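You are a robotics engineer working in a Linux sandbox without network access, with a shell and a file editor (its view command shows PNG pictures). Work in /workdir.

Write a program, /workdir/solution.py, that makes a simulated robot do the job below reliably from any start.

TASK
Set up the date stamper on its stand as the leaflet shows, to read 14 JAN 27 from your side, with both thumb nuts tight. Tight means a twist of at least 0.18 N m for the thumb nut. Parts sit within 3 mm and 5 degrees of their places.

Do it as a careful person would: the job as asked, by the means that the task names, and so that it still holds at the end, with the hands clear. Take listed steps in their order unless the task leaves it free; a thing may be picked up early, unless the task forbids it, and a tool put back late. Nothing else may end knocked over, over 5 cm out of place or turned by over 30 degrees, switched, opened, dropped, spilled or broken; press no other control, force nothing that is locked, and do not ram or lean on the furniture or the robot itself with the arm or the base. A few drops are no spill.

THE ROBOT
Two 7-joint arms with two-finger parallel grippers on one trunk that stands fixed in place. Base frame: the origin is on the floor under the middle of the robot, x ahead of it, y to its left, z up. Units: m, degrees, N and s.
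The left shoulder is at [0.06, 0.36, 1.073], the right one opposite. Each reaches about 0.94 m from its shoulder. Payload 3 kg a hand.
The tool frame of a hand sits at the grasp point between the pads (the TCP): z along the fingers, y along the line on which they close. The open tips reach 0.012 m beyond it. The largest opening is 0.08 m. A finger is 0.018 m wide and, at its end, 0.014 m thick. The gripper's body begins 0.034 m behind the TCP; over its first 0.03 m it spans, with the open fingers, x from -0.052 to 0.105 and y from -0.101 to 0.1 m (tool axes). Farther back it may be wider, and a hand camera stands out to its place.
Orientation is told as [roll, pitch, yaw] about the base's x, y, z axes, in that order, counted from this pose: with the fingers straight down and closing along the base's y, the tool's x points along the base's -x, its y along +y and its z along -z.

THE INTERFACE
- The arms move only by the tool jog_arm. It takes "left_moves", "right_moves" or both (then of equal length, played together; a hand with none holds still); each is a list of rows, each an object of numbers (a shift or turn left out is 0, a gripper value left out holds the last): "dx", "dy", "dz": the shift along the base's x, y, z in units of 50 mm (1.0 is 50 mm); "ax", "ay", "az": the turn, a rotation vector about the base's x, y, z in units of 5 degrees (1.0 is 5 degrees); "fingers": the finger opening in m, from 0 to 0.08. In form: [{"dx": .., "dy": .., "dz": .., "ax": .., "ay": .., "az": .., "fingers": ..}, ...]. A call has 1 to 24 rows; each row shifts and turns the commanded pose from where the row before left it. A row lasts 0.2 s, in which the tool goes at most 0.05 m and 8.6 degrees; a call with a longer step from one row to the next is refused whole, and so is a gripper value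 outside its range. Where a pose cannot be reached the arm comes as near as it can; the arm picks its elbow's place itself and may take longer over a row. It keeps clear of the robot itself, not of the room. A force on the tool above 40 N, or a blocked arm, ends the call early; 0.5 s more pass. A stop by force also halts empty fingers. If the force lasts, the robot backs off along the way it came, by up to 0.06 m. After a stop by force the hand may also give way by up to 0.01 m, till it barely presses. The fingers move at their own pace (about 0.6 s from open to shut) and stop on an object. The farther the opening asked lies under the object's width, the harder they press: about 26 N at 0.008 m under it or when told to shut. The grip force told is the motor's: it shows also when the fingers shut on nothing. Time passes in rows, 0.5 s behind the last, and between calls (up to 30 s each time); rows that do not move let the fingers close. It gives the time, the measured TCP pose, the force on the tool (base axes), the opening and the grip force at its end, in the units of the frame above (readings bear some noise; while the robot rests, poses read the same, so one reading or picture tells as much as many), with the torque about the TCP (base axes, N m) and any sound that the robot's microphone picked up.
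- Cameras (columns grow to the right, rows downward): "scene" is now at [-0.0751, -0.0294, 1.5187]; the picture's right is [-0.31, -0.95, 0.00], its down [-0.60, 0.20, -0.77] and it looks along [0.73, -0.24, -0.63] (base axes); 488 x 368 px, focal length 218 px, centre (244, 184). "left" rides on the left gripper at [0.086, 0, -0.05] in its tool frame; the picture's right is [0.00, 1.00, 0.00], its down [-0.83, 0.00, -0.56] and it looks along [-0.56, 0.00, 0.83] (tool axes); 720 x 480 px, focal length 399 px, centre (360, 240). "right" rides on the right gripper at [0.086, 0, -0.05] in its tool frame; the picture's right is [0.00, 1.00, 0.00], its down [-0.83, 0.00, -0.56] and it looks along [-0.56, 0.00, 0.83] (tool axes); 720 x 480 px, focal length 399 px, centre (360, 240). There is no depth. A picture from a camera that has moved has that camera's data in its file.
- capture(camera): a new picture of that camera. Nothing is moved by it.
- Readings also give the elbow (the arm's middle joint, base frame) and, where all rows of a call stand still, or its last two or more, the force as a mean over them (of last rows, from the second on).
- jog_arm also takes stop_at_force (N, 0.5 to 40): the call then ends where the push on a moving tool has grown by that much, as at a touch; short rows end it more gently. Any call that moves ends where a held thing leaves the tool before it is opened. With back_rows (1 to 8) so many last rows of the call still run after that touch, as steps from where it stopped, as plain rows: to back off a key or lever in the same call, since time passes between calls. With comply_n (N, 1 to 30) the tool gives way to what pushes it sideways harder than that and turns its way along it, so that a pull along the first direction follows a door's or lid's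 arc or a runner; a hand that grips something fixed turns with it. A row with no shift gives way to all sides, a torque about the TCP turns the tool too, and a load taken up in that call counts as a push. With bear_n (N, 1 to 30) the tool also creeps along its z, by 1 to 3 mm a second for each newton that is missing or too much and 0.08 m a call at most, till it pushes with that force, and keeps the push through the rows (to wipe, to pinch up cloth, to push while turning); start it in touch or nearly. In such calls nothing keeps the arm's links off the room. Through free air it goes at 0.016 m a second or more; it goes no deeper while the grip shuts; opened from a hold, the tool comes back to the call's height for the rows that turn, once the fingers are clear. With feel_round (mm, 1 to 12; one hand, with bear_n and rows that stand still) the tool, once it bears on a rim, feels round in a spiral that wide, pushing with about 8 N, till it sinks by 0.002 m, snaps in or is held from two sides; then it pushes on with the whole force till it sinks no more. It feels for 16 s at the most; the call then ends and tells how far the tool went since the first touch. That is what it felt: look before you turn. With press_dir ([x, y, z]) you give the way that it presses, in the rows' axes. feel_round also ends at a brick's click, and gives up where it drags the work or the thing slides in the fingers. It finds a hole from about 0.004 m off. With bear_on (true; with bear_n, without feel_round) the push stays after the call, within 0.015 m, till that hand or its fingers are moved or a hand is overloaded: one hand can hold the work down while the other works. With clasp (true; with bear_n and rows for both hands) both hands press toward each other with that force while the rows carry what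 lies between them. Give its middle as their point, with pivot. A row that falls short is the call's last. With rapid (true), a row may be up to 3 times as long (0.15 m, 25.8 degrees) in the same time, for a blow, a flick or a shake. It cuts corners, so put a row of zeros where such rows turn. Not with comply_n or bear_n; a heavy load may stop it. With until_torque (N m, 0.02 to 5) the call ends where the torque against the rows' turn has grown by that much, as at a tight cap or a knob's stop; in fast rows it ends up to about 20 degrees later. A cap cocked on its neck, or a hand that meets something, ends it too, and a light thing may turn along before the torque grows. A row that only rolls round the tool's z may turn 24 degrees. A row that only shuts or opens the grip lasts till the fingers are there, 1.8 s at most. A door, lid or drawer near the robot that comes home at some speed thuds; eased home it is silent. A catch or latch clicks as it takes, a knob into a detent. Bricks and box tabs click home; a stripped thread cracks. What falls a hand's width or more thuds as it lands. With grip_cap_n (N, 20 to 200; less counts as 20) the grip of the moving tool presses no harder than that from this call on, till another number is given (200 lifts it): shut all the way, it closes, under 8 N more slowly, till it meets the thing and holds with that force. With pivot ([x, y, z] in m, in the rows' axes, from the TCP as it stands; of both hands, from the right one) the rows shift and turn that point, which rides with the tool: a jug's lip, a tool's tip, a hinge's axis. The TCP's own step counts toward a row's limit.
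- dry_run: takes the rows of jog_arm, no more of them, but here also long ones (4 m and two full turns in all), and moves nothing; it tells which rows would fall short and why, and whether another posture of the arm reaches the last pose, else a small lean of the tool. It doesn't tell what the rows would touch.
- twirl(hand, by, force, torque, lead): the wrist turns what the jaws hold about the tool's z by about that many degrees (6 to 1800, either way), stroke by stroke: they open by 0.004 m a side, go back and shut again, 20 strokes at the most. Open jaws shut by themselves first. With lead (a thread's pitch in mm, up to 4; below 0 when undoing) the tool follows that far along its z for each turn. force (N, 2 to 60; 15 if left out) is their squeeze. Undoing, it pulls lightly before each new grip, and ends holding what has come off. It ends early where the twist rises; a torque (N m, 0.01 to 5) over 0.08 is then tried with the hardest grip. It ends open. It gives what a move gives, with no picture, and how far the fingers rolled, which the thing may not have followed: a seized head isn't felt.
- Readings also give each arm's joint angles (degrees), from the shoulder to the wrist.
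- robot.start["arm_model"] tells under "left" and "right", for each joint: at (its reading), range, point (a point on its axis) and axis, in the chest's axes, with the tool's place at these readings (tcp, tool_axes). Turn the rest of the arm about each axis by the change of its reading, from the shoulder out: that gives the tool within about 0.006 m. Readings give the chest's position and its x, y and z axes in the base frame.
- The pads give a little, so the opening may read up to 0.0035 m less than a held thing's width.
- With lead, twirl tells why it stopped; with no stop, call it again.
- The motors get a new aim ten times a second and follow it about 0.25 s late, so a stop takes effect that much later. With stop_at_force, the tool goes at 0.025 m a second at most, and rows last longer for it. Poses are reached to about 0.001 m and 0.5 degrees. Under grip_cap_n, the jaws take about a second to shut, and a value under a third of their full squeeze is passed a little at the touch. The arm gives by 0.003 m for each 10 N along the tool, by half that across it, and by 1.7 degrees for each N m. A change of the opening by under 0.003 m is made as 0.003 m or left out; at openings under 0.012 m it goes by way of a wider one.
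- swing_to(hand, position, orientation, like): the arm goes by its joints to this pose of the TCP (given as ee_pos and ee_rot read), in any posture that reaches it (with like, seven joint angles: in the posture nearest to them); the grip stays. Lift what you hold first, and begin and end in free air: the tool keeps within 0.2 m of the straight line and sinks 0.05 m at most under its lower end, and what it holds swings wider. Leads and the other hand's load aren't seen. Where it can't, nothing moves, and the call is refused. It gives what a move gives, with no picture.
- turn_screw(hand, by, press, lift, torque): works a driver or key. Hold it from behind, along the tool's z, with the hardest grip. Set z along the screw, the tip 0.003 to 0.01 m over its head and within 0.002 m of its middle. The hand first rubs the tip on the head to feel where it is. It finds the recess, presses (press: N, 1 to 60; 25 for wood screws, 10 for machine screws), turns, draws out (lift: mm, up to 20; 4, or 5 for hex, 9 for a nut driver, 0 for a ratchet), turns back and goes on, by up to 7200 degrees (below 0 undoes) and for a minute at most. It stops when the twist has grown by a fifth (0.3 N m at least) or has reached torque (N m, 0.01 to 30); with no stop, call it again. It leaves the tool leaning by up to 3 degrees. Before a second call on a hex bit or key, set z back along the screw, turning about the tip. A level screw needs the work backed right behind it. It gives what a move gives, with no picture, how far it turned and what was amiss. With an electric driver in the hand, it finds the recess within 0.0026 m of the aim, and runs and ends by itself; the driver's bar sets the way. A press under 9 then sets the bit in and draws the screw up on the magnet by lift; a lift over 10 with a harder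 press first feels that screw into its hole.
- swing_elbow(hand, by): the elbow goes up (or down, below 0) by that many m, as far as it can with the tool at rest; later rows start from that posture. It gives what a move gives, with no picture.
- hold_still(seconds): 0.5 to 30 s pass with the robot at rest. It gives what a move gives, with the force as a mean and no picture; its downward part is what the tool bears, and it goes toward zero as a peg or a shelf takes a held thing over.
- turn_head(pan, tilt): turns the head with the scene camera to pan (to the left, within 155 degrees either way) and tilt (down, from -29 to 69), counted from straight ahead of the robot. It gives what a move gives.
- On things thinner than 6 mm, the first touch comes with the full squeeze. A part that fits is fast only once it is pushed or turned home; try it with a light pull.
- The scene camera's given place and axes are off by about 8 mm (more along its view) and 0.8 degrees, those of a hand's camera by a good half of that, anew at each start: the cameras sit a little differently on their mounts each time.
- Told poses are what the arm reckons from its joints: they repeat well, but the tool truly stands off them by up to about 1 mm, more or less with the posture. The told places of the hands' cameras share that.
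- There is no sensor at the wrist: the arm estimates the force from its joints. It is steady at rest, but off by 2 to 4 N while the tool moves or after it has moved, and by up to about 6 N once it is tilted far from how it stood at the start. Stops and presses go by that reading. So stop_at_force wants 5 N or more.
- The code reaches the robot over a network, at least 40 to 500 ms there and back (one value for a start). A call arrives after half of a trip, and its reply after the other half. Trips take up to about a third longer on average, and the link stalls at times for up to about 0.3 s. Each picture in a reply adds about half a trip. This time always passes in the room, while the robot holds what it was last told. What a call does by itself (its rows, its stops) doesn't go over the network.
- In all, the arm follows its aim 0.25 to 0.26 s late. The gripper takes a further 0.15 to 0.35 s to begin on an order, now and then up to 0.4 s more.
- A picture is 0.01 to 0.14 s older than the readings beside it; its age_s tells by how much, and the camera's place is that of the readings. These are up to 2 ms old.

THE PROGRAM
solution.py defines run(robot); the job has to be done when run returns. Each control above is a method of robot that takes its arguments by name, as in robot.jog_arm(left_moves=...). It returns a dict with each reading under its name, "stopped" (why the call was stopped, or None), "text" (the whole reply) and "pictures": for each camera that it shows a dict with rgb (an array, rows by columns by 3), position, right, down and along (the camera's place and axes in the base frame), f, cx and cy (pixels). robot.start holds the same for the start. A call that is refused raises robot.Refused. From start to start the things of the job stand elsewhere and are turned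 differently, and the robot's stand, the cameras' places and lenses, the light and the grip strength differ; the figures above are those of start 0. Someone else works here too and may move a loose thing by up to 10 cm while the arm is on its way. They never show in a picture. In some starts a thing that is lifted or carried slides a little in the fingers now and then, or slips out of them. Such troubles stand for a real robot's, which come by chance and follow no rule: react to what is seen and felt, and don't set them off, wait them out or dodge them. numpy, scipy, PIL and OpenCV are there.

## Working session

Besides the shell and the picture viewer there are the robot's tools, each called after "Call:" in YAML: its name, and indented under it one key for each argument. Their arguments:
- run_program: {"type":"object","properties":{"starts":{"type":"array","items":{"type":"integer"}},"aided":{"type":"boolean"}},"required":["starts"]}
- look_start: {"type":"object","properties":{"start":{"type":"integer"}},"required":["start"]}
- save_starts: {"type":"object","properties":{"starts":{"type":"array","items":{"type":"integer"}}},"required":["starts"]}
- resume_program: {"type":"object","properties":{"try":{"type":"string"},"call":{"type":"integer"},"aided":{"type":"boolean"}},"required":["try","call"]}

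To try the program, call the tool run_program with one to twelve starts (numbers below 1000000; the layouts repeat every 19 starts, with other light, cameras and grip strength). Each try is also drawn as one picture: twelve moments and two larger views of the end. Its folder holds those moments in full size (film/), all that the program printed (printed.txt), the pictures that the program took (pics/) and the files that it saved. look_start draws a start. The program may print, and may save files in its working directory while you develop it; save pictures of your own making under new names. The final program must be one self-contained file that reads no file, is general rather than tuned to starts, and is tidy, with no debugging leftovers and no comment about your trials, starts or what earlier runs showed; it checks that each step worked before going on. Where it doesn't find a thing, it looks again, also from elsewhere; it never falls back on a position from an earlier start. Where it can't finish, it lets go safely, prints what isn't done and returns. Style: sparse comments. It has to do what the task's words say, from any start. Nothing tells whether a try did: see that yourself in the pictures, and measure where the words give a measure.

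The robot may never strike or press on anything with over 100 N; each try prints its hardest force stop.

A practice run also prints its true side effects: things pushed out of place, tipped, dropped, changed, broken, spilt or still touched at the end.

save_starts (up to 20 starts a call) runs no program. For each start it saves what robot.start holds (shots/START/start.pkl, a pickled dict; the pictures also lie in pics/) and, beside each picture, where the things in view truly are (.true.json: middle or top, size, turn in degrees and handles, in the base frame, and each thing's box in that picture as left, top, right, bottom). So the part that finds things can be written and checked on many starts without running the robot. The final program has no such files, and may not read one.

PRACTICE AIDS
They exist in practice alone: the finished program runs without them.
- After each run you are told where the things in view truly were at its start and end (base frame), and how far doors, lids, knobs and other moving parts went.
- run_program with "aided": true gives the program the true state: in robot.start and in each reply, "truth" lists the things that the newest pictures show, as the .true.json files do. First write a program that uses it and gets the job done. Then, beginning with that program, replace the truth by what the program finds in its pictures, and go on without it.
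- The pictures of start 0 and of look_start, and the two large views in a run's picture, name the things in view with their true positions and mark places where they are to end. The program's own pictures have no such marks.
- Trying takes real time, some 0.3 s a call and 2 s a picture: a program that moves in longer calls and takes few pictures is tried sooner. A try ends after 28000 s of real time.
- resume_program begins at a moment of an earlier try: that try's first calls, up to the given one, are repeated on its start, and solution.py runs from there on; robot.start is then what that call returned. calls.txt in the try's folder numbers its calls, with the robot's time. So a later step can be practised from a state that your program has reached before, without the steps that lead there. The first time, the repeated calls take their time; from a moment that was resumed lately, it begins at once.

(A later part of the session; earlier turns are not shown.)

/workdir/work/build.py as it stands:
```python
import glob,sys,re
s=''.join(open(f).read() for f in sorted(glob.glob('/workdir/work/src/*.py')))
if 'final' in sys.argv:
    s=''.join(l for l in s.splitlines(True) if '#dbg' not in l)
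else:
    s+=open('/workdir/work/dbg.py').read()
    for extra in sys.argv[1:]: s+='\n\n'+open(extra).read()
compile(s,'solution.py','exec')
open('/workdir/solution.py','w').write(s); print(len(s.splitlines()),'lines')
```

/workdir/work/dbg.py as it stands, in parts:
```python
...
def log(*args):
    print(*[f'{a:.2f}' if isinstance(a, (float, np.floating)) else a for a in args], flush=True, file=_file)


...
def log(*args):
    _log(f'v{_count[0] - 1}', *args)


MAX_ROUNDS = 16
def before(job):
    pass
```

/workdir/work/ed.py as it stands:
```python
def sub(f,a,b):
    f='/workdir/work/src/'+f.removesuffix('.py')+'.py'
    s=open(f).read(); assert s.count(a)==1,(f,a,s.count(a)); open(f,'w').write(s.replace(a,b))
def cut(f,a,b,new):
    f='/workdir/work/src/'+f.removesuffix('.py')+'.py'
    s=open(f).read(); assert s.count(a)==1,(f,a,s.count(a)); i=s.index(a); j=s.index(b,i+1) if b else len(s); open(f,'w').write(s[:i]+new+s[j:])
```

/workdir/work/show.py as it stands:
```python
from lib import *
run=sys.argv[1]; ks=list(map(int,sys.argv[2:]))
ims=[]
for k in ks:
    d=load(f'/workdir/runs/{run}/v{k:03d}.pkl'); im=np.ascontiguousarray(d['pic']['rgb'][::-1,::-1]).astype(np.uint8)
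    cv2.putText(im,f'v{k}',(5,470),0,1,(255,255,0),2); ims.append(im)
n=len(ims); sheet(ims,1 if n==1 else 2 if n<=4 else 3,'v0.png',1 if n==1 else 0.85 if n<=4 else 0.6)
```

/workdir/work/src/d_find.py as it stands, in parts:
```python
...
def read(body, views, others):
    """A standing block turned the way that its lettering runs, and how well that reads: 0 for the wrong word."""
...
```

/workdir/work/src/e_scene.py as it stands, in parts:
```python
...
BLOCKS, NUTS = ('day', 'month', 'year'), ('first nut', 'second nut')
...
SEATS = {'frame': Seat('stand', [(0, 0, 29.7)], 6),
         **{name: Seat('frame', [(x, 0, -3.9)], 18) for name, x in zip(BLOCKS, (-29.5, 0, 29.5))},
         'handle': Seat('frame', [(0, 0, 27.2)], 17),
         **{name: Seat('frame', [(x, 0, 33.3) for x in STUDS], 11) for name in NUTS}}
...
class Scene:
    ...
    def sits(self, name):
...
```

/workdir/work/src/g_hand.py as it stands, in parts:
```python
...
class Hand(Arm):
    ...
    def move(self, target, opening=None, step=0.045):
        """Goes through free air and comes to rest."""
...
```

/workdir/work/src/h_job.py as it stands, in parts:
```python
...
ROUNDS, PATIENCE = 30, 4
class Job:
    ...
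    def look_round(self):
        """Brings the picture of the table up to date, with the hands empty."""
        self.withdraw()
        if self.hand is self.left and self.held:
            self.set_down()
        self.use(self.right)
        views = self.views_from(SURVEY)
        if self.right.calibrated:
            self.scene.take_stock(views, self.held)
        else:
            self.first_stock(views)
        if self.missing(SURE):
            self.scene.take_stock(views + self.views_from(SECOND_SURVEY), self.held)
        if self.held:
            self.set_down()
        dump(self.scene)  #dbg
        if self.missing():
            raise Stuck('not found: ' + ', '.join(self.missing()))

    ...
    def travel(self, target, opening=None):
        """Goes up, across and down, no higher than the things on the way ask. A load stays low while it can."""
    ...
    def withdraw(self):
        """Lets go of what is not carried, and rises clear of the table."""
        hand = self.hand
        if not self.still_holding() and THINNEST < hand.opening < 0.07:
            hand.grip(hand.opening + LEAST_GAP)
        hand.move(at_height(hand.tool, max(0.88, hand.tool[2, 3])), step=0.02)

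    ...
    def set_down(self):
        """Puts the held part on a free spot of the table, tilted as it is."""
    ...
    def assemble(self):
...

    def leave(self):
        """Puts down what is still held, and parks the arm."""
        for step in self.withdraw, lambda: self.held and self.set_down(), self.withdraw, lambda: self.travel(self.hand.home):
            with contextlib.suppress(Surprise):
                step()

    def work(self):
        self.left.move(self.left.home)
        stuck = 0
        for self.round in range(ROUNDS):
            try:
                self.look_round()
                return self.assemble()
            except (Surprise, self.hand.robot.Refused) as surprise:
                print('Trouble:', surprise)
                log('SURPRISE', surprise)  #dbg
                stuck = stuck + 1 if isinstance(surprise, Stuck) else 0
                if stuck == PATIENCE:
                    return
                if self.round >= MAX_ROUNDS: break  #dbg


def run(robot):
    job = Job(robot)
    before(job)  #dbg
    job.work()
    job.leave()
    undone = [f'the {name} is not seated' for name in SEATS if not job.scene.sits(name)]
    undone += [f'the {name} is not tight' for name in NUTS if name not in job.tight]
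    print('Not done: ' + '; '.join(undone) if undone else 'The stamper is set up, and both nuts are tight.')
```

```bash
cd /workdir/work; cat src/a_geom.py src/c_fit.py
```

```text
"""Assembles the date stamper on its stand so that it reads 14 JAN 27 from the robot's side."""
import collections
import contextlib
import copy
import functools
import itertools

import cv2
import numpy as np
from scipy import ndimage
from scipy.spatial.transform import Rotation

MM = 0.001
UP = np.array([0.0, 0.0, 1.0])


# ---------------------------------------------------------------- poses

def turn(roll=0.0, pitch=0.0, yaw=0.0):
    a, b, c = np.radians([roll, pitch, yaw])
    ca, sa, cb, sb, cc, sc = np.cos(a), np.sin(a), np.cos(b), np.sin(b), np.cos(c), np.sin(c)
    return np.array([[cc * cb, cc * sb * sa - sc * ca, cc * sb * ca + sc * sa],
                     [sc * cb, sc * sb * sa + cc * ca, sc * sb * ca - cc * sa],
                     [-sb, cb * sa, cb * ca]])


def pose(p=(0, 0, 0), roll=0.0, pitch=0.0, yaw=0.0):
    T = np.eye(4)
    T[:3, :3], T[:3, 3] = turn(roll, pitch, yaw), p
    return T


def inverse(T):
    out = np.eye(4)
    out[:3, :3], out[:3, 3] = T[:3, :3].T, -T[:3, :3].T @ T[:3, 3]
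    return out


def apply(T, points):
    return np.asarray(points) @ T[:3, :3].T + T[:3, 3]


def shifted(T, by):
    out = T.copy()
    out[:3, 3] += by
    return out


def at_height(T, z):
    return shifted(T, (z - T[2, 3]) * UP)


def nudged(T, x, about=(0, 0, 0)):
    """T shifted by x[:3] mm and turned by x[3:] degrees about its own point `about`."""
    out = np.eye(4)
    out[:3, :3] = turn(*x[3:6]) @ T[:3, :3]
    out[:3, 3] = apply(T, about) + np.asarray(x[:3]) * MM - out[:3, :3] @ about
    return out


def wrap(angle, period=360.0):
    return (angle + period / 2) % period - period / 2


def heading(v):
    return np.degrees(np.arctan2(v[1], v[0]))


def tilt_of(T):
    return np.degrees(np.arccos(np.clip(T[2, 2], -1, 1)))


def angle_between(A, B):
    return np.degrees(np.arccos(np.clip((np.trace(A[:3, :3].T @ B[:3, :3]) - 1) / 2, -1, 1)))


def unit(v):
    return v / np.maximum(np.linalg.norm(v, axis=-1, keepdims=True), 1e-12)


# ---------------------------------------------------------------- shapes

def spread(a, b, step, ends=False):
    n = max(2, int(round(np.linalg.norm(np.subtract(b, a)) / step + 0.123)))
    s = np.linspace(0, 1, n + 1) if ends else (np.arange(n) + 0.5) / n
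    return np.asarray(a) + np.multiply.outer(s, np.subtract(b, a))


class Shape:
    """Boxes (x0, x1, y0, y1, z0, z1), turned solids (x, y, [(r, z), ...]) and marks on them, given in mm."""

    def __init__(self, boxes=(), lathes=(), rings=(), lines=(), step=2.0, plain=()):
        self.boxes = np.array([*boxes, *plain], float).reshape(-1, 3, 2) * MM
        self.cones = np.array([(x, y, *a, *b) for x, y, outline in lathes
                               for a, b in zip(outline, outline[1:])], float).reshape(-1, 6) * MM
        step *= MM
        edges = [self._box_edges(box, step) for box in self.boxes[:len(boxes)]]
        for a, b in np.array(lines, float).reshape(-1, 2, 3) * MM:
            points = spread(a, b, step)
            edges.append(np.c_[points, np.tile(unit(b - a), (len(points), 1))])
        for x, y, z, r in np.array(rings, float).reshape(-1, 4) * MM:
            a = spread(0, 2 * np.pi, min(0.35, step / r))
            c, s = np.cos(a), np.sin(a)
            edges.append(np.c_[x + r * c, y + r * s, z + 0 * a, -s, c, 0 * a])
        self.edges = np.vstack(edges + [np.zeros((0, 6))])
        self.flanks = np.array([(x, y, *rz, (r0 - r1) / (z1 - z0)) for x, y, r0, z0, r1, z1 in self.cones
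                                for rz in spread((r0, z0), (r1, z1), step)]).reshape(-1, 5)
        self.planes = np.array([self._box_planes(b) for b in self.boxes] + [self._cone_planes(c) for c in self.cones])
        self.skin = self.surface(5 * MM)
        self.middle = (self.skin.min(0) + self.skin.max(0)) / 2
        self.radius = np.linalg.norm(self.skin - self.middle, axis=1).max()

    def _box_edges(self, box, step):
        found = []
        for axis, i, j in itertools.product(range(3), (0, 1), (0, 1)):
            u, v = (axis + 1) % 3, (axis + 2) % 3
            ends = np.zeros((2, 3))
            ends[:, axis], ends[:, u], ends[:, v] = box[axis], box[u, i], box[v, j]
            points = spread(*ends, step)
            filled = 0
            for du, dv in itertools.product((-0.2 * MM, 0.2 * MM), repeat=2):
                q = (points + du * np.eye(3)[u] + dv * np.eye(3)[v])[:, None]
                filled = filled + ((q > self.boxes[..., 0]) & (q < self.boxes[..., 1])).all(2).any(1)
            points = points[filled % 2 == 1]
            found.append(np.c_[points, np.tile(np.eye(3)[axis], (len(points), 1))])
        return np.vstack(found)

    @staticmethod
    def _box_planes(box):
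        planes = np.r_[np.c_[-np.eye(3), box[:, 0]], np.c_[np.eye(3), -box[:, 1]]]
        return np.r_[planes, planes]

    @staticmethod
    def _cone_planes(cone):
        x, y, r0, z0, r1, z1 = cone
        a = np.arange(10) * np.pi / 5
        slope = 0.94 * (r0 - r1) / (z1 - z0)
        sides = np.c_[np.cos(a), np.sin(a), slope + 0 * a, -np.cos(a) * x - np.sin(a) * y - 0.94 * r0 - slope * z0]
        return np.r_[sides, [[0, 0, -1, z0], [0, 0, 1, -z1]]]

    def surface(self, step):
        points = []
        for box in self.boxes:
            grid = np.stack(np.meshgrid(*[spread(a, b, step, ends=True) for a, b in box]), -1).reshape(-1, 3)
            points.append(grid[np.isclose(grid[..., None], box).any((1, 2))])
        for x, y, r0, z0, r1, z1 in self.cones:
            corners = (0, z0), (r0, z0), (r1, z1), (0, z1)
            for r, z in np.vstack([spread(a, b, step, ends=True) for a, b in zip(corners, corners[1:])]):
                a = spread(0, 2 * np.pi, step / max(r, step))
                points.append(np.c_[x + r * np.cos(a), y + r * np.sin(a), z + 0 * a])
        return np.vstack(points)

    def cloud(self):
        return self.surface(1.4 * MM)

    def outline(self, eye):
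        """Points and directions of all edges, with the turned solids' contours as seen from eye."""
        x, y, r, z, slope = self.flanks.T
        cosine = (r + slope * (z - eye[2])) / np.maximum(np.hypot(eye[0] - x, eye[1] - y), 1e-6)
        parts = [self.edges]
        for side in (-1, 1):
            a = np.arctan2(eye[1] - y, eye[0] - x) + side * np.arccos(np.clip(cosine, -1, 1))
            points = np.c_[x + r * np.cos(a), y + r * np.sin(a), z]
            along = unit(np.cross(np.c_[np.cos(a), np.sin(a), slope], points - eye))
            parts.append(np.c_[points, along][abs(cosine) < 1])
        return np.vstack(parts)

    def hides(self, points, eye):
        """Which of the points this shape hides from eye, both in its own frame."""
        at_point = np.einsum('spk,nk->nsp', self.planes[..., :3], points, optimize=True) + self.planes[..., 3] + 0.06 * MM
        at_eye = self.planes[..., :3] @ eye + self.planes[..., 3] + 0.06 * MM
        cross = at_point / (at_point - at_eye + 1e-15)
        enter = np.where(at_point > 0, np.where(at_eye > 0, 2.0, cross), 0.0).max(2)
        leave = np.where(at_eye > 0, cross, 1.0).min(2)
        return (enter < leave).any(1)

    def distance(self, points):
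        """Rough distance of points, given in the shape's frame, from it."""
        return (np.einsum('spk,nk->nsp', self.planes[..., :3], points, optimize=True) + self.planes[..., 3]).max(2).min(1)


# ---------------------------------------------------------------- pictures and edge fitting

TOOL_DOWN = pose(pitch=180)
CAMERA_MOUNT = pose((0.086, 0, -0.05), roll=-34.29, yaw=90)
MOUNT_SPREADS = [10, 10, 10, 0.45, 0.45, 0.45]


class View:
    """A hand camera's picture. All views share `mount` and `white`, so that calibrating corrects them all."""

    def __init__(self, picture, tool, opening, mount=CAMERA_MOUNT, white=None, held=()):
        self.rgb = np.asarray(picture['rgb'])
        self.image = cv2.GaussianBlur(self.rgb.astype(np.float32), (0, 0), 0.6)
        self.f = picture['f']
        self.centre = np.array([picture['cx'], picture['cy']]) - 0.5
        self.size = np.array(self.rgb.shape[1::-1])
        self.tool, self.opening, self.mount, self.white, self.held = tool, opening, mount, white, list(held)
        self.colours = {}
        grey = self.rgb.mean(2).astype(np.float32)
        self.grain = max(0.5, 1.5 * float(np.median(abs(grey - cv2.blur(grey, (5, 5))))))

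    @property
    def camera(self):
        return self.tool @ self.mount

    @property
    def eye(self):
        return self.camera[:3, 3]

    def pixels(self, seen):
        return self.centre + self.f * seen[..., :2] / np.maximum(seen[..., 2:], 1e-3)

    def project(self, points):
        return self.pixels(apply(inverse(self.camera), points))

    def scale(self, point):
        """Pixels to the millimetre at that point."""
        return self.f * MM / np.linalg.norm(point - self.eye)

    def inside(self, uv, margin=2):
        return ((uv >= margin) & (uv <= self.size - 1 - margin)).all(-1)

    def sample(self, uv, image=None):
        flat = uv.reshape(-1, *uv.shape[-2:]) if uv.ndim > 2 else uv[None]
        out = cv2.remap(self.image if image is None else image, flat.astype(np.float32), None, cv2.INTER_LINEAR,
                        borderMode=cv2.BORDER_REPLICATE)
        return out.reshape(uv.shape[:-1] + out.shape[2:])

    def own_bodies(self):
        return [(shape, self.tool @ T) for shape, T in finger_bodies(self.opening) + self.held]

    def clear(self):
        """1 where the picture shows the room, 0 on the hand and its load."""
        mask = np.pad(np.ones(self.size[::-1] - 12, np.float32), 6)
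        for shape, T in self.own_bodies():
            boxes = [list(itertools.product(*box)) for box in shape.boxes] if shape is PAD else [shape.skin]
            for points in boxes:
                cv2.fillConvexPoly(mask, cv2.convexHull(self.project(apply(T, points)).astype(np.int32)), 0)
        return mask

    def colour(self, name):
        if name not in self.colours:
            self.colours[name] = colour_match(self.image / self.white, name)
        return self.colours[name]

    def visible(self, points, bodies):
        eye = self.eye
        keep = self.inside(self.project(points))
        for shape, T in bodies:
            back = inverse(T)
            local, local_eye = apply(back, points), apply(back, eye)
            ray = unit(local - local_eye)
            near = keep & (np.linalg.norm(np.cross(ray, shape.middle - local_eye), axis=1) < shape.radius + MM)
            if near.any():
                keep[near] = ~shape.hides(local[near], local_eye)
        return keep

    def edges(self, shape, T, others=()):
        edges = shape.outline(apply(inverse(T), self.eye))
        return Edges(self, edges[self.visible(apply(T, edges[:, :3]), [(shape, T), *others, *self.own_bodies()])])


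class Edges:
    """Edge points of a body, and the edges that lie near them in a view."""

    def __init__(self, view, edges):
        self.view, self.points, self.along = view, edges[:, :3], edges[:, 3:]

    def search(self, to_camera, reach):
        view = self.view
        self.uv = view.pixels(apply(to_camera, self.points))
        along = unit(view.pixels(apply(to_camera, self.points + 0.1 * MM * self.along)) - self.uv)
        self.normal = along[:, ::-1] * (-1, 1)
        self.offsets = np.zeros((len(self.uv), 1))
        self.weights = np.zeros((len(self.uv), 1))
        if not len(self.uv):
            return self
        across = np.arange(-int(reach) - 2, int(reach) + 3.0)
        uv = (self.uv[:, None, None] + np.arange(-3, 4.0, 1.5)[:, None, None] * along[:, None, None]
              + across[:, None] * self.normal[:, None, None])
        profile = view.sample(uv).mean(1)
        slope = np.linalg.norm(profile[:, 2:] - profile[:, :-2], axis=2) / (2 * np.sqrt(3))
        a, b, c = slope[:, :-2], slope[:, 1:-1], slope[:, 2:]
        self.offsets = across[2:-2] + np.clip(0.5 * (a - c) / np.minimum(a - 2 * b + c, -1e-6), -0.5, 0.5)
        strength = np.maximum(b - 0.3 * view.grain - 0.3, 0)
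        self.weights = np.where((b >= a) & (b > c), strength / (strength + 1.5 + 0.02 * profile.mean(2)[:, 2:-2]), 0)
        return self

    def match(self, to_camera, width):
        """Per edge point: the distance in pixels from its likeliest picture edge, and that edge's weight."""
        moved = ((self.view.pixels(apply(to_camera, self.points)) - self.uv) * self.normal).sum(1)
        errors = moved[:, None] - self.offsets
        weights = self.weights * np.exp(-0.5 * (errors / width) ** 2)
        rows, best = np.arange(len(moved)), weights.argmax(1)
        return errors[rows, best], weights[rows, best]

    def jacobian(self, to_camera):
        """How the errors change with the twelve entries of to_camera."""
        seen = apply(to_camera, self.points)
        g = np.c_[self.normal, -(self.normal * seen[:, :2]).sum(1) / seen[:, 2]] * self.view.f / seen[:, 2:]
        return (g[:, :, None] * np.c_[self.points, np.ones(len(seen))][:, None]).reshape(-1, 12)


def align(edge_sets, transforms, x, spreads, widths):
    """Moves x until the edges, placed in their cameras by transforms(x), lie on the pictures' edges.

    spreads tell how far each unknown is expected to lie from zero."""
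    x = np.array(x, float)
    stiffness = 1 / np.square(spreads)
    for width in widths:
        for edges, T in zip(edge_sets, transforms(x)):
            edges.search(T, 2.5 * width + 1)
        for _ in range(3):
            now = np.array(transforms(x))
            change = np.array([np.array(transforms(x + 0.01 * e)) - now for e in np.eye(len(x))]) / 0.01
            H, g = np.diag(stiffness), stiffness * x
            for k, edges in enumerate(edge_sets):
                errors, weights = edges.match(now[k], width)
                J = edges.jacobian(now[k]) @ change[:, k, :3].reshape(-1, 12).T
                weights = weights / max(width, 1.0) ** 2
                H, g = H + (J.T * weights) @ J, g + J.T @ (weights * errors)
            x -= np.linalg.solve(H, g)
    return x



def finger_bodies(opening):
    return [(PAD, pose((0, opening / 2, 0))), (PAD, pose((0, -opening / 2, 0), yaw=180))]


def pad_edges(views):
    """The outline of the dark finger pads, in the median of pictures taken with one opening."""
    first = views[0]
    picture = dict(rgb=np.median([v.rgb for v in views], 0), f=first.f, cx=first.centre[0] + 0.5, cy=first.centre[1] + 0.5)
    lines = [((10.01, 8.83, -4.7), (10.01, 8.83, 8)), ((9, 7.77, -5.68), (-6.3, 7.77, -5.68)),
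             ((-7.29, 1, -5.68), (-7.29, 6.8, -5.68)), ((8, 2, 10.69), (8, 7.8, 10.69))]
    lines = np.array(lines) + (0, first.opening / 2 / MM, 0)
    outline = Shape(lines=np.r_[lines, lines * (1, -1, 1)], plain=[(0, 1, 0, 1, -200, -199)], step=0.6)
    return Edges(View(picture, np.eye(4), first.opening), outline.edges)


def seat_camera(pads):
    """Shift and turn of the camera on its mount (mm, degrees), told by where the pads show."""
    grey = pads.view.image.mean(2)
    dark = grey < 0.45 * np.median(grey)
    away = (ndimage.distance_transform_edt(dark) + ndimage.distance_transform_edt(~dark)).astype(np.float32)
    shifts = np.stack(np.meshgrid(*[np.arange(-n, n + 1, 2.0) for n in (20, 20, 36)]), -1).reshape(-1, 3)
    uv = pads.view.pixels(apply(inverse(CAMERA_MOUNT), pads.points[::3]) - shifts[:, None] * MM)
    misfit = np.where(pads.view.inside(uv), np.minimum(pads.view.sample(uv, away), 10), 6).mean(1)
    x = np.r_[CAMERA_MOUNT[:3, :3] @ shifts[misfit.argmin()], 0, 0, 0]
    return align([pads], lambda x: [inverse(nudged(CAMERA_MOUNT, x))], x, MOUNT_SPREADS, (4, 3, 2, 1))
```

```bash
cd /workdir/work; python3 - <<'E'
from ed import *
sub('h_job','''        """Brings the picture of the table up to date, with the hands empty."""
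        self.withdraw()
''','''        """Brings the picture of the table up to date, with the hands empty."""
        self.withdraw()
        if not self.right.calibrated:
            self.left.move(self.left.home)
''')
cut('h_job','    def leave(self):',None,'''    def leave(self):
        """Puts down what is still held, and parks the arm."""
        for step in self.withdraw, lambda: self.held and self.set_down(), self.withdraw, lambda: self.travel(self.hand.home):
            try:
                step()
            except Exception as trouble:
                print('Trouble in leaving:', trouble)

    def work(self):
        """Whatever goes wrong, looks the table over again and goes on from what is there."""
        stuck = 0
        for self.round in range(ROUNDS):
            try:
                self.look_round()
                return self.assemble()
            except Exception as trouble:
                print('Trouble:', trouble)
                log('SURPRISE', trouble)  #dbg
                if not isinstance(trouble, Surprise): import traceback; print(traceback.format_exc())  #dbg
                stuck = stuck + 1 if isinstance(trouble, Stuck) else 0
                if stuck == PATIENCE:
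                    return
                if self.round >= MAX_ROUNDS: break  #dbg


def run(robot):
    job = Job(robot)
    before(job)  #dbg
    job.work()
    job.leave()
    undone = [f'the {name} is not seated' for name in SEATS if not job.scene.sits(name)]
    undone += [f'the {name} is not tight' for name in NUTS if name not in job.tight]
    print('Not done: ' + '; '.join(undone) if undone else 'The stamper is set up, and both nuts are tight.')
''')
sub('a_geom','import contextlib\n','')
sub('c_fit','''    return x



def finger''','''    return x


def finger''')
E
grep -n contextlib src/*.py; python3 build.py; grep -n "SURPRISE\|^v[0-9]* [A-Z][A-Z]" ../runs/027_start63/log.txt | cut -c1-160; python3 - <<'E'
L=open('/workdir/runs/027_start63/calls.txt').read().splitlines()
caps=[l.split()[0] for l in L if 'capture' in l]
print({k:c for k,c in enumerate(caps) if k<60})
E
```

```text
1770 lines
3:v7 FRAME 3.65 right lean 0.00 0.01 seat
16:v14 DAY 0.92 right lean 0.01 0.02 seat
23:v18 SURPRISE the arm was stopped (stopped in row 10 (right hand): the held thing left the tool; the commanded pose is now the measured one)
37:v26 SURPRISE there is no way to take the day to its place
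52:v34 SURPRISE there is no way to take the day to its place
67:v42 SURPRISE there is no way to take the day to its place
82:v50 SURPRISE there is no way to take the day to its place
97:v58 SURPRISE there is no way to take the day to its place
112:v66 SURPRISE there is no way to take the day to its place
{0: '4', 1: '6', 2: '8', 3: '10', 4: '12', 5: '14', 6: '16', 7: '18', 8: '23', 9: '26', 10: '29', 11: '31', 12: '36', 13: '38', 14: '43', 15: '48', 16: '51', 17: '54', 18: '56', 19: '62', 20: '64', 21: '66', 22: '68', 23: '70', 24: '72', 25: '74', 26: '76', 27: '79', 28: '81', 29: '83', 30: '85', 31: '87', 32: '89', 33: '91', 34: '93', 35: '96', 36: '98', 37: '100', 38: '102', 39: '104', 40: '106', 41: '108', 42: '110', 43: '113', 44: '115', 45: '117', 46: '119', 47: '121', 48: '123', 49: '125', 50: '127', 51: '130', 52: '132', 53: '134', 54: '136', 55: '138', 56: '140', 57: '142', 58: '144', 59: '147'}
```

Call:
resume_program:
  try: "027_start63"
  call: 62

```text
start 63: the program ran to its end; ended at 1187 s after 596 calls; force stops 0; side effects: none; picture: runs/042_start63/film.png
truly, at the start (base frame, m): stamp stand middle [0.741, -0.374, 0.747], turned 110.0 degrees; type frame middle [0.601, -0.338, 0.752], turned -86.0 degrees; month block middle [0.602, -0.222, 0.745], turned 36.0 degrees; day block middle [0.796, -0.111, 0.745], turned -160.0 degrees; year block middle [0.612, -0.084, 0.745], turned -131.0 degrees; stamp handle middle [0.765, -0.688, 0.757], turned 138.0 degrees; thumb nut middle [0.644, -0.551, 0.736], turned -89.0 degrees; thumb nut middle [0.598, -0.5, 0.736], turned 168.0 degrees; year block middle [0.672, -0.09, 0.753], turned -90.0 degrees; pressing arm middle [0.625, 0.146, 0.751], turned -90.0 degrees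; day block middle [0.672, -0.2, 0.753], turned -90.0 degrees; month block middle [0.727, -0.145, 0.753], turned -90.0 degrees; type board middle [0.7, -0.145, 0.734], turned -90.0 degrees; timer knob middle [0.74, 0.07, 0.738], turned -55.0 degrees; hinge pin middle [0.749, 0.16, 0.755], turned -90.0 degrees; pin rest middle [0.749, 0.16, 0.743], turned -90.0 degrees
truly, at the end (base frame, m): stamp stand middle [0.741, -0.374, 0.747], turned 110.0 degrees; type frame middle [0.741, -0.374, 0.782], turned 110.0 degrees; month block middle [0.741, -0.375, 0.771], turned -70.0 degrees; day block middle [0.731, -0.347, 0.771], turned -71.0 degrees; year block middle [0.751, -0.402, 0.771], turned -70.0 degrees; stamp handle middle [0.741, -0.375, 0.814], turned 110.0 degrees; thumb nut middle [0.72, -0.318, 0.8], turned 124.0 degrees; thumb nut middle [0.761, -0.431, 0.799], turned -159.0 degrees; heating strip middle [0.62, 0.405, 0.748], turned -90.0 degrees; strip rest middle [0.62, 0.405, 0.738], turned -90.0 degrees; sealing machine body middle [0.76, 0.36, 0.781], turned -90.0 degrees
Trouble: the day is not where it was
Trouble: the day has moved
The stamper is set up, and both nuts are tight.
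```

```bash
cd /workdir/runs; grep -n "SURPRISE\|^v[0-9]* [A-Z][A-Z]\|table\|confirm day" 042_start63/log.txt | cut -c1-220 | head -50; cd ../work; python3 show.py 042_start63 8 9 10 11 12 13 
```

```text
2:v7 table 729.51 front 0.55 leaflet 0.74; stand 0.66; board 0.59; frame 0.75; handle 0.63; day 0.64; month 0.81; first nut 0.71; second nut 0.70; spare day 0.75; spare month 0.76; year 0.81; spare year 0.80;
3:v7 DAY 11.68 right lean 5.00 5.00 RESCUE
4:v8     confirm day 0.50 [ 0.29 -0.26  0.  ] 0.37
5:v9     confirm day 0.51 [0.37 0.18 0.  ] 0.44
8:v10     confirm day 0.00 [0. 0. 0.] 0.00
9:v10 SURPRISE the day is not where it was
23:v18 table 729.51 front 0.55 leaflet 0.73; stand 0.76; board 0.60; frame 0.71; handle 0.61; month 0.82; first nut 0.70; second nut 0.68; spare day 0.75; spare month 0.77; year 0.79; spare year 0.80; day 0.67;
24:v18 DAY 22.49 right lean 11.00 60.00 [ 0.71 -0.02  0.73]
25:v19     confirm day 0.71 [ 0.17 -0.04  0.  ] 0.41
26:v20     confirm day 0.69 [0.34 0.97 0.  ] 0.20
31:v23     confirm day 0.66 [-0.7   2.15 -0.  ] 179.82
32:v23 SURPRISE the day has moved
46:v31     confirm day 0.90 [-0.83  0.18 -0.  ] 0.45
47:v31 table 729.51 front 0.55 leaflet 0.76; stand 0.76; board 0.59; frame 0.74; handle 0.60; month 0.78; first nut 0.70; second nut 0.68; spare day 0.74; spare month 0.74; year 0.76; spare year 0.79; day 0.90;
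48:v31 DAY 0.63 right lean 0.00 0.57 seat
50:v32     confirm day 0.70 [-0.01  0.03 -0.  ] 0.26
51:v33     confirm day 0.71 [-0.24 -0.3  -0.  ] 0.03
60:v38     confirm day 0.76 [0.39 0.42 0.  ] 0.18
61:v38 MONTH 3.84 right lean 0.00 0.57 seat
73:v45 YEAR 5.49 right lean 0.00 0.56 seat
88:v55     confirm day 0.74 [-0.19 -0.32  0.  ] 0.05
91:v55 HANDLE 0.07 right lean 0.01 0.54 seat
103:v62 FIRST NUT 1.84 right lean 0.00 0.55 seat
122:v76 SECOND NUT 3.36 right lean 0.00 0.53 seat
```

View /workdir/work/v0.png

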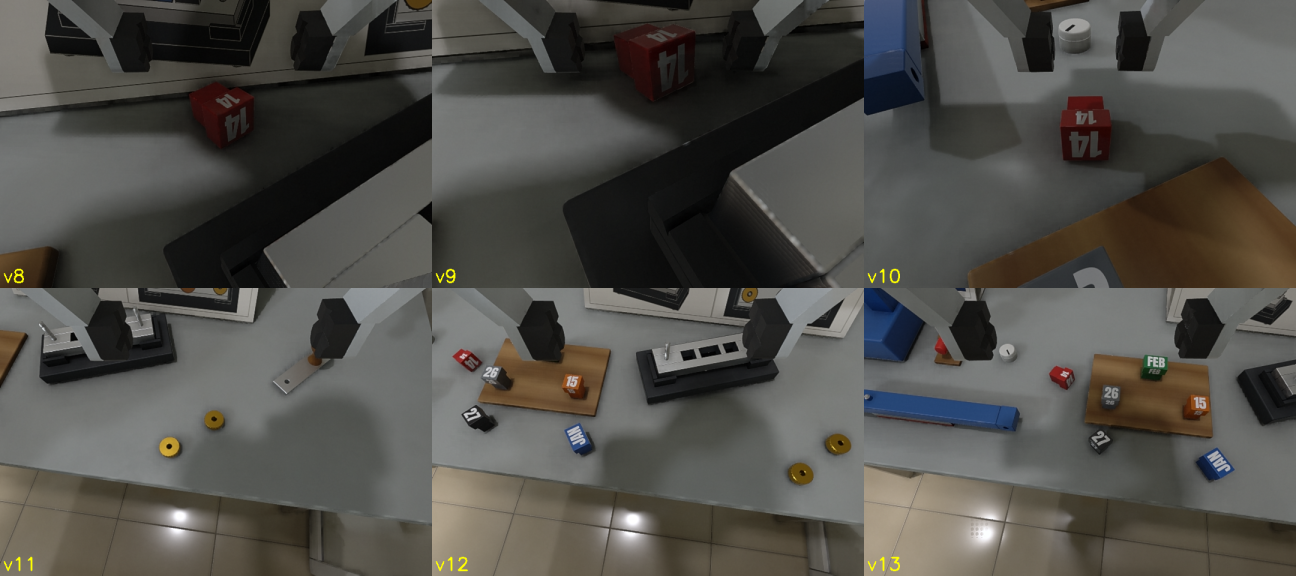

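```bash
cd /workdir/work; cp -r src bak/src_f; python3 build.py final; cd ..; grep -n "log(\|keep(\|dump(\|before(\|MAX_ROUNDS\|dbg\|open(\|truth\|\.reply\|\.force" solution.py; python3 -m pyflakes solution.py 2>&1 | head; awk 'length>135' solution.py | wc -l; grep -n "#" solution.py | grep -v "^[0-9]*:[.+# ]*$" | cut -c1-170; python3 - <<'E'
import ast,re
s=open('/workdir/solution.py').read(); t=ast.parse(s)
names=[]
for n in ast.walk(t):
    if isinstance(n,(ast.FunctionDef,ast.ClassDef)): names.append(n.name)
for n in t.body:
    if isinstance(n,ast.Assign):
        for x in ast.walk(n.targets[0]):
            if isinstance(x,ast.Name): names.append(x.id)
print([n for n in set(names) if len(re.findall(r'\b'+n+r'\b',s))<2])
E
```

```text
1692 lines
python3.13: No module named pyflakes
1
16:# ---------------------------------------------------------------- poses
80:# ---------------------------------------------------------------- shapes
183:# ---------------------------------------------------------------- the things (sizes in mm, origin under the middle)
185:# Hue in degrees, saturation and brightness beside the table's, each as (from, to).
239:            ink = np.array([['.+#'.index(c) for c in row] for row in LETTERING.split()[word % 3::3]], float)
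293:# ---------------------------------------------------------------- pictures and edge fitting
466:# ---------------------------------------------------------------- finding things
470:# How far a fit may shift and turn a thing. From close by, little tells where a long thing lies along itself.
647:# ---------------------------------------------------------------- the scene
654:# In the leaflet's order: each part's base, its places on that, and its height over them where it first meets the base (mm).
673:        # To the left lies another workplace, which is kept clear of.
899:# ---------------------------------------------------------------- planning grasps
977:# A line on which the fingers may close, in a thing's frame (mm, degrees). `final` is the cost of assembling the thing
978:# held so from straight above; `aside` is how far the line passes from the pads' middle.
998:        # What slips out near the table's edge, or out of fingers that point to it, may fall to the floor.
1107:# ---------------------------------------------------------------- moving and looking
1227:# ---------------------------------------------------------------- the job
1229:# Places of the tool (x, y, z, pitch, yaw) from which the table is looked over.
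1248:    # ------------------------------------------------------------ seeing
1326:    # ------------------------------------------------------------ moving
1380:    # ------------------------------------------------------------ handling
1565:    # ------------------------------------------------------------ the nuts
1640:    # ------------------------------------------------------------ the whole
[]
```

Call:
run_program:
  starts: [89,90,91,92,93,94]

```text
start 89: the program ran to its end; ended at 1075 s after 694 calls; force stops 0; side effects: none; picture: runs/043_start89/film.png
truly, at the start (base frame, m): stamp stand middle [0.673, -0.345, 0.747], turned -82.0 degrees; type frame middle [0.735, -0.584, 0.752], turned 149.0 degrees; month block middle [0.789, -0.225, 0.745], turned -101.0 degrees; day block middle [0.819, 0.001, 0.745], turned -151.0 degrees; year block middle [0.823, -0.121, 0.745], turned -142.0 degrees; stamp handle middle [0.765, -0.401, 0.757], turned -96.0 degrees; thumb nut middle [0.588, -0.256, 0.736], turned -93.0 degrees; thumb nut middle [0.696, -0.696, 0.736], turned -37.0 degrees; pressing arm middle [0.625, 0.146, 0.751], turned -90.0 degrees; year block middle [0.672, -0.09, 0.753], turned -90.0 degrees; timer knob middle [0.74, 0.07, 0.738], turned -55.0 degrees; hinge pin middle [0.749, 0.16, 0.755], turned -90.0 degrees; day block middle [0.672, -0.2, 0.753], turned -90.0 degrees; month block middle [0.727, -0.145, 0.753], turned -90.0 degrees; type board middle [0.7, -0.145, 0.734], turned -90.0 degrees; pin rest middle [0.749, 0.16, 0.743], turned -90.0 degrees
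truly, at the end (base frame, m): stamp stand middle [0.673, -0.345, 0.747], turned -82.0 degrees; type frame middle [0.673, -0.345, 0.782], turned -82.0 degrees; month block middle [0.673, -0.344, 0.771], turned -82.0 degrees; day block middle [0.669, -0.315, 0.771], turned -83.0 degrees; year block middle [0.677, -0.374, 0.771], turned -83.0 degrees; stamp handle middle [0.673, -0.345, 0.814], turned -82.0 degrees; thumb nut middle [0.665, -0.285, 0.799], turned 39.0 degrees; thumb nut middle [0.681, -0.404, 0.799], turned 104.0 degrees; heating strip middle [0.62, 0.405, 0.748], turned -90.0 degrees; strip rest middle [0.62, 0.405, 0.738], turned -90.0 degrees; insulating bar middle [0.615, 0.615, 0.736], turned -90.0 degrees; sealing machine body middle [0.76, 0.36, 0.781], turned -90.0 degrees
Trouble: the arm was stopped (stopped in row 5 (right hand): the held thing left the tool; the commanded pose is now the measured one)
The stamper is set up, and both nuts are tight.

start 90: the program ran to its end; ended at 233 s after 127 calls; force stops 0; side effects: none; picture: runs/043_start90/film.png
truly, at the start (base frame, m): stamp stand middle [0.756, -0.347, 0.747], turned -98.0 degrees; type frame middle [0.635, -0.381, 0.752], turned 118.0 degrees; month block middle [0.603, -0.062, 0.745], turned 9.0 degrees; day block middle [0.836, -0.016, 0.745], turned -11.0 degrees; year block middle [0.8, -0.194, 0.745], turned 137.0 degrees; stamp handle middle [0.634, -0.537, 0.757], turned -40.0 degrees; thumb nut middle [0.603, -0.219, 0.736], turned 19.0 degrees; thumb nut middle [0.688, -0.657, 0.736], turned -53.0 degrees; pressing arm middle [0.625, 0.196, 0.751], turned -90.0 degrees; year block middle [0.672, -0.04, 0.753], turned -90.0 degrees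; timer knob middle [0.74, 0.12, 0.738], turned -55.0 degrees; day block middle [0.672, -0.15, 0.753], turned -90.0 degrees; type board middle [0.7, -0.095, 0.734], turned -90.0 degrees; month block middle [0.727, -0.095, 0.753], turned -90.0 degrees; hinge pin middle [0.749, 0.21, 0.755], turned -90.0 degrees; pin rest middle [0.749, 0.21, 0.743], turned -90.0 degrees
truly, at the end (base frame, m): stamp stand middle [0.756, -0.347, 0.747], turned -98.0 degrees; type frame middle [0.756, -0.347, 0.782], turned -98.0 degrees; month block middle [0.603, -0.062, 0.745], turned 9.0 degrees; day block middle [0.805, -0.16, 0.74], turned -97.0 degrees; year block middle [0.8, -0.194, 0.745], turned 137.0 degrees; stamp handle middle [0.634, -0.537, 0.757], turned -40.0 degrees; thumb nut middle [0.603, -0.219, 0.736], turned 19.0 degrees; thumb nut middle [0.688, -0.657, 0.736], turned -53.0 degrees; heating strip middle [0.62, 0.455, 0.748], turned -90.0 degrees; strip rest middle [0.62, 0.455, 0.738], turned -90.0 degrees; insulating bar middle [0.615, 0.665, 0.736], turned -90.0 degrees; pressing arm middle [0.625, 0.196, 0.751], turned -90.0 degrees; sealing machine body middle [0.76, 0.41, 0.781], turned -90.0 degrees
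Trouble: the arm was stopped (stopped in row 11 (right hand): the held thing left the tool; the commanded pose is now the measured one)
Trouble: there is no way to take the day to its place
Trouble: there is no way to take the day to its place
Trouble: there is no way to take the day to its place
Trouble: there is no way to take the day to its place
Not done: the day is not seated; the month is not seated; the year is not seated; the handle is not seated; the first nut is not seated; the second nut is not seated; the first nut is not tight; the second nut is not tight

start 91: the program ran to its end; ended at 1051 s after 654 calls; force stops 0; side effects: none; picture: runs/043_start91/film.png
truly, at the start (base frame, m): stamp stand middle [0.768, -0.326, 0.747], turned -90.0 degrees; type frame middle [0.6, -0.367, 0.752], turned -91.0 degrees; month block middle [0.855, 0.009, 0.745], turned 9.0 degrees; day block middle [0.781, -0.166, 0.745], turned 146.0 degrees; year block middle [0.661, -0.251, 0.745], turned -59.0 degrees; stamp handle middle [0.692, -0.635, 0.757], turned 89.0 degrees; thumb nut middle [0.679, -0.373, 0.736], turned 9.0 degrees; thumb nut middle [0.769, -0.49, 0.736], turned -19.0 degrees; year block middle [0.672, -0.04, 0.753], turned -90.0 degrees; month block middle [0.727, -0.095, 0.753], turned -90.0 degrees; day block middle [0.672, -0.15, 0.753], turned -90.0 degrees; type board middle [0.7, -0.095, 0.734], turned -90.0 degrees; pressing arm middle [0.625, 0.196, 0.751], turned -90.0 degrees; timer knob middle [0.74, 0.12, 0.738], turned -55.0 degrees; hinge pin middle [0.749, 0.21, 0.755], turned -90.0 degrees; pin rest middle [0.749, 0.21, 0.743], turned -90.0 degrees
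truly, at the end (base frame, m): stamp stand middle [0.768, -0.326, 0.747], turned -90.0 degrees; type frame middle [0.768, -0.326, 0.782], turned -90.0 degrees; month block middle [0.768, -0.326, 0.772], turned -90.0 degrees; day block middle [0.768, -0.297, 0.771], turned -90.0 degrees; year block middle [0.768, -0.356, 0.771], turned -90.0 degrees; stamp handle middle [0.768, -0.326, 0.814], turned -90.0 degrees; thumb nut middle [0.768, -0.266, 0.8], turned -114.0 degrees; thumb nut middle [0.768, -0.386, 0.799], turned -46.0 degrees; heating strip middle [0.62, 0.455, 0.748], turned -90.0 degrees; strip rest middle [0.62, 0.455, 0.738], turned -90.0 degrees; insulating bar middle [0.615, 0.665, 0.736], turned -90.0 degrees; pressing arm middle [0.625, 0.196, 0.751], turned -90.0 degrees; sealing machine body middle [0.76, 0.41, 0.781], turned -90.0 degrees
Trouble: the arm was stopped (stopped in row 11 (right hand): the held thing left the tool; the commanded pose is now the measured one)
Trouble: the month was hemmed in
The stamper is set up, and both nuts are tight.

start 92: the program ran to its end; ended at 830 s after 545 calls; force stops 0; side effects: none; picture: runs/043_start92/film.png
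truly, at the start (base frame, m): stamp stand middle [0.751, -0.354, 0.747], turned -87.0 degrees; type frame middle [0.64, -0.333, 0.752], turned 114.0 degrees; month block middle [0.713, 0.037, 0.753], turned 99.0 degrees; day block middle [0.747, -0.159, 0.745], turned 179.0 degrees; year block middle [0.69, -0.176, 0.745], turned -54.0 degrees; stamp handle middle [0.913, -0.577, 0.757], turned -118.0 degrees; thumb nut middle [0.625, -0.476, 0.736], turned -84.0 degrees; thumb nut middle [0.708, -0.523, 0.736], turned -63.0 degrees; year block middle [0.665, 0.003, 0.753], turned -82.0 degrees; pressing arm middle [0.625, 0.196, 0.751], turned -90.0 degrees; day block middle [0.681, -0.106, 0.753], turned -82.0 degrees; month block middle [0.727, -0.043, 0.753], turned -82.0 degrees; type board middle [0.7, -0.047, 0.734], turned -82.0 degrees; timer knob middle [0.74, 0.12, 0.738], turned -55.0 degrees; hinge pin middle [0.749, 0.21, 0.755], turned -90.0 degrees; pin rest middle [0.749, 0.21, 0.743], turned -90.0 degrees
truly, at the end (base frame, m): stamp stand middle [0.751, -0.354, 0.747], turned -87.0 degrees; type frame middle [0.751, -0.354, 0.782], turned -87.0 degrees; month block middle [0.751, -0.354, 0.771], turned -87.0 degrees; day block middle [0.75, -0.324, 0.771], turned -87.0 degrees; year block middle [0.753, -0.383, 0.771], turned -87.0 degrees; stamp handle middle [0.751, -0.353, 0.814], turned 93.0 degrees; thumb nut middle [0.754, -0.414, 0.799], turned -25.0 degrees; thumb nut middle [0.748, -0.294, 0.8], turned 101.0 degrees; heating strip middle [0.62, 0.455, 0.748], turned -90.0 degrees; strip rest middle [0.62, 0.455, 0.738], turned -90.0 degrees; insulating bar middle [0.615, 0.665, 0.736], turned -90.0 degrees; pressing arm middle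 [0.625, 0.196, 0.751], turned -90.0 degrees; sealing machine body middle [0.76, 0.41, 0.781], turned -90.0 degrees
The stamper is set up, and both nuts are tight.

start 93: the program ran to its end; ended at 1038 s after 589 calls; force stops 0; side effects: none; picture: runs/043_start93/film.png
truly, at the start (base frame, m): stamp stand middle [0.673, -0.436, 0.747], turned 83.0 degrees; type frame middle [0.589, -0.185, 0.752], turned 76.0 degrees; month block middle [0.84, -0.006, 0.745], turned -70.0 degrees; day block middle [0.595, -0.019, 0.745], turned -55.0 degrees; year block middle [0.703, -0.263, 0.745], turned 17.0 degrees; stamp handle middle [0.84, -0.553, 0.757], turned -6.0 degrees; thumb nut middle [0.589, -0.506, 0.736], turned 154.0 degrees; thumb nut middle [0.692, -0.653, 0.736], turned -111.0 degrees; year block middle [0.672, -0.04, 0.753], turned -90.0 degrees; day block middle [0.672, -0.15, 0.753], turned -90.0 degrees; month block middle [0.727, -0.095, 0.753], turned -90.0 degrees; type board middle [0.7, -0.095, 0.734], turned -90.0 degrees; pressing arm middle [0.625, 0.196, 0.751], turned -90.0 degrees; timer knob middle [0.74, 0.12, 0.738], turned -55.0 degrees; hinge pin middle [0.749, 0.21, 0.755], turned -90.0 degrees
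truly, at the end (base frame, m): stamp stand middle [0.673, -0.436, 0.747], turned 83.0 degrees; type frame middle [0.673, -0.436, 0.782], turned -97.0 degrees; month block middle [0.673, -0.436, 0.771], turned -97.0 degrees; day block middle [0.677, -0.407, 0.771], turned -97.0 degrees; year block middle [0.67, -0.466, 0.771], turned -97.0 degrees; stamp handle middle [0.673, -0.437, 0.814], turned 83.0 degrees; thumb nut middle [0.68, -0.377, 0.799], turned -75.0 degrees; thumb nut middle [0.666, -0.496, 0.799], turned -45.0 degrees; heating strip middle [0.62, 0.455, 0.748], turned -90.0 degrees; strip rest middle [0.62, 0.455, 0.738], turned -90.0 degrees; pressing arm middle [0.625, 0.196, 0.751], turned -90.0 degrees; sealing machine body middle [0.76, 0.41, 0.781], turned -90.0 degrees
The stamper is set up, and both nuts are tight.

start 94: the program ran to its end; ended at 922 s after 599 calls; force stops 0; side effects: none; picture: runs/043_start94/film.png
truly, at the start (base frame, m): stamp stand middle [0.776, -0.299, 0.747], turned -92.0 degrees; type frame middle [0.633, -0.271, 0.752], turned 165.0 degrees; month block middle [0.831, -0.019, 0.745], turned 101.0 degrees; day block middle [0.594, -0.081, 0.745], turned 94.0 degrees; year block middle [0.681, -0.056, 0.753], turned -86.0 degrees; stamp handle middle [0.709, -0.641, 0.757], turned 28.0 degrees; thumb nut middle [0.611, -0.411, 0.736], turned -31.0 degrees; thumb nut middle [0.734, -0.44, 0.736], turned 51.0 degrees; pressing arm middle [0.625, 0.196, 0.751], turned -90.0 degrees; year block middle [0.663, -0.011, 0.753], turned -88.0 degrees; timer knob middle [0.74, 0.12, 0.738], turned -55.0 degrees; hinge pin middle [0.749, 0.21, 0.755], turned -90.0 degrees; month block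 middle [0.72, -0.065, 0.753], turned -88.0 degrees; day block middle [0.667, -0.121, 0.753], turned -88.0 degrees; type board middle [0.693, -0.065, 0.734], turned -88.0 degrees; pin rest middle [0.749, 0.21, 0.743], turned -90.0 degrees
truly, at the end (base frame, m): stamp stand middle [0.776, -0.298, 0.747], turned -92.0 degrees; type frame middle [0.776, -0.298, 0.782], turned 88.0 degrees; month block middle [0.776, -0.298, 0.772], turned -92.0 degrees; day block middle [0.776, -0.269, 0.771], turned -91.0 degrees; year block middle [0.775, -0.327, 0.771], turned -92.0 degrees; stamp handle middle [0.777, -0.298, 0.814], turned -92.0 degrees; thumb nut middle [0.774, -0.358, 0.799], turned -78.0 degrees; thumb nut middle [0.777, -0.238, 0.8], turned -54.0 degrees; heating strip middle [0.62, 0.455, 0.748], turned -90.0 degrees; strip rest middle [0.62, 0.455, 0.738], turned -90.0 degrees; insulating bar middle [0.615, 0.665, 0.736], turned -90.0 degrees; pressing arm middle [0.625, 0.196, 0.751], turned -90.0 degrees; sealing machine body middle [0.76, 0.41, 0.781], turned -90.0 degrees
The stamper is set up, and both nuts are tight.
```

```bash
cd /workdir/runs/043_start90; ls pics | head -80 | tr '\n' ' '; cat calls.txt | grep capture | tr '\n' ';' | cut -c1-1500; cd /workdir/work; cat t3.py t8.py; python3 build.py
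```

```text
000_left.json 000_left.png 000_right.json 000_right.png 000_scene.json 000_scene.png 005_right.json 005_right.png 007_right.json 007_right.png 009_right.json 009_right.png 012_right.json 012_right.png 014_right.json 014_right.png 017_right.json 017_right.png 019_right.json 019_right.png 022_right.json 022_right.png 027_right.json 027_right.png 031_right.json 031_right.png 034_right.json 034_right.png 036_right.json 036_right.png 041_right.json 041_right.png 043_right.json 043_right.png 049_right.json 049_right.png 055_right.json 055_right.png 059_right.json 059_right.png 062_right.json 062_right.png 064_right.json 064_right.png 073_right.json 073_right.png 075_right.json 075_right.png 077_right.json 077_right.png 080_right.json 080_right.png 082_right.json 082_right.png 085_right.json 085_right.png 087_right.json 087_right.png 089_right.json 089_right.png 093_right.json 093_right.png 095_right.json 095_right.png 098_right.json 098_right.png 100_right.json 100_right.png 102_right.json 102_right.png 105_right.json 105_right.png 107_right.json 107_right.png 109_right.json 109_right.png 113_right.json 113_right.png 115_right.json 115_right.png 4 6.6 s capture;6 9.0 s capture;8 11.4 s capture;10 15.1 s capture;12 18.7 s capture;14 21.1 s capture;16 23.6 s capture;18 27.2 s capture;22 52.2 s capture;25 57.7 s capture;28 60.8 s capture;30 62.4 s capture;33 69.3 s capture;35 70.8 s capture;40 78.3 s capture;45 84.8 s capture;48 88.8 s capture;51 92.1 s capture;53 93.7 s capture;59 105.6 s capture;61 108.1 s capture;63 110.5 s capture;65 114.2 s capture;67 117.8 s capture;69 120.2 s capture;71 122.7 s capture;73 126.3 s capture;76 138.4 s capture;78 140.8 s capture;80 143.2 s capture;82 146.9 s capture;84 150.5 s capture;86 152.9 s capture;88 155.4 s capture;90 159.0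 s capture;93 169.4 s capture;95 171.8 s capture;97 174.2 s capture;99 177.9 s capture;101 181.5 s capture;103 183.9 s capture;105 186.4 s capture;107 190.0 s capture;110 200.6 s capture;112 203.0 s capture;114 205.4 s capture;116 209.1 s capture;118 212.7 s capture;120 215.1 s capture;122 217.6 s capture;124 221.2 s capture;
from lib import *
def scene_of(s):
    sc=Scene(); sc.table,sc.front,B,sc.clutter=load(f'scene{s}.pkl'); sc.bodies={n:Body(KINDS[n],T) for n,T in B.items()}; return sc
def dry(sc):
    R,L=Arm('right'),Arm('left'); out=[]
    for name in SEATS:
        for k in range(5):
            m=plan_move(sc,name,sc.goals(name),R,L)
            if m is None: out.append(name+' NONE'); sc.bodies[name].T=sc.goals(name)[0]; break
            tool=sc.bodies[name].T@m.grasp; sc.bodies[name].T=m.place
            if m.final:
                if m.cost>4: out.append(f'{name} c{m.cost:.0f} z{m.grasp[2,3]*1000:.0f};')
                break
            out.append(f'{name} {m.arm.side} c{m.cost:.0f} lean {180-tilt_of(tool):.0f} rest {tilt_of(m.place):.0f};')
    return out
if __name__=='__main__':
    for s in range(19):
        t=time.time(); out=dry(scene_of(s)); print(s,f'{time.time()-t:.1f}s',*out)
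from lib import *
import pickle
for run in sys.argv[1:]:
    table,front,B,cl=pickle.load(open(f'/workdir/runs/{run}/scene.pkl','rb'))
    print(run,table,front)
    for n,T in B.items(): print('  ',n,(apply(T,KINDS[n].shape.middle)*1000).round(0),T[:3,2].round(2),round(heading(T[:,0])))
1770 lines
```

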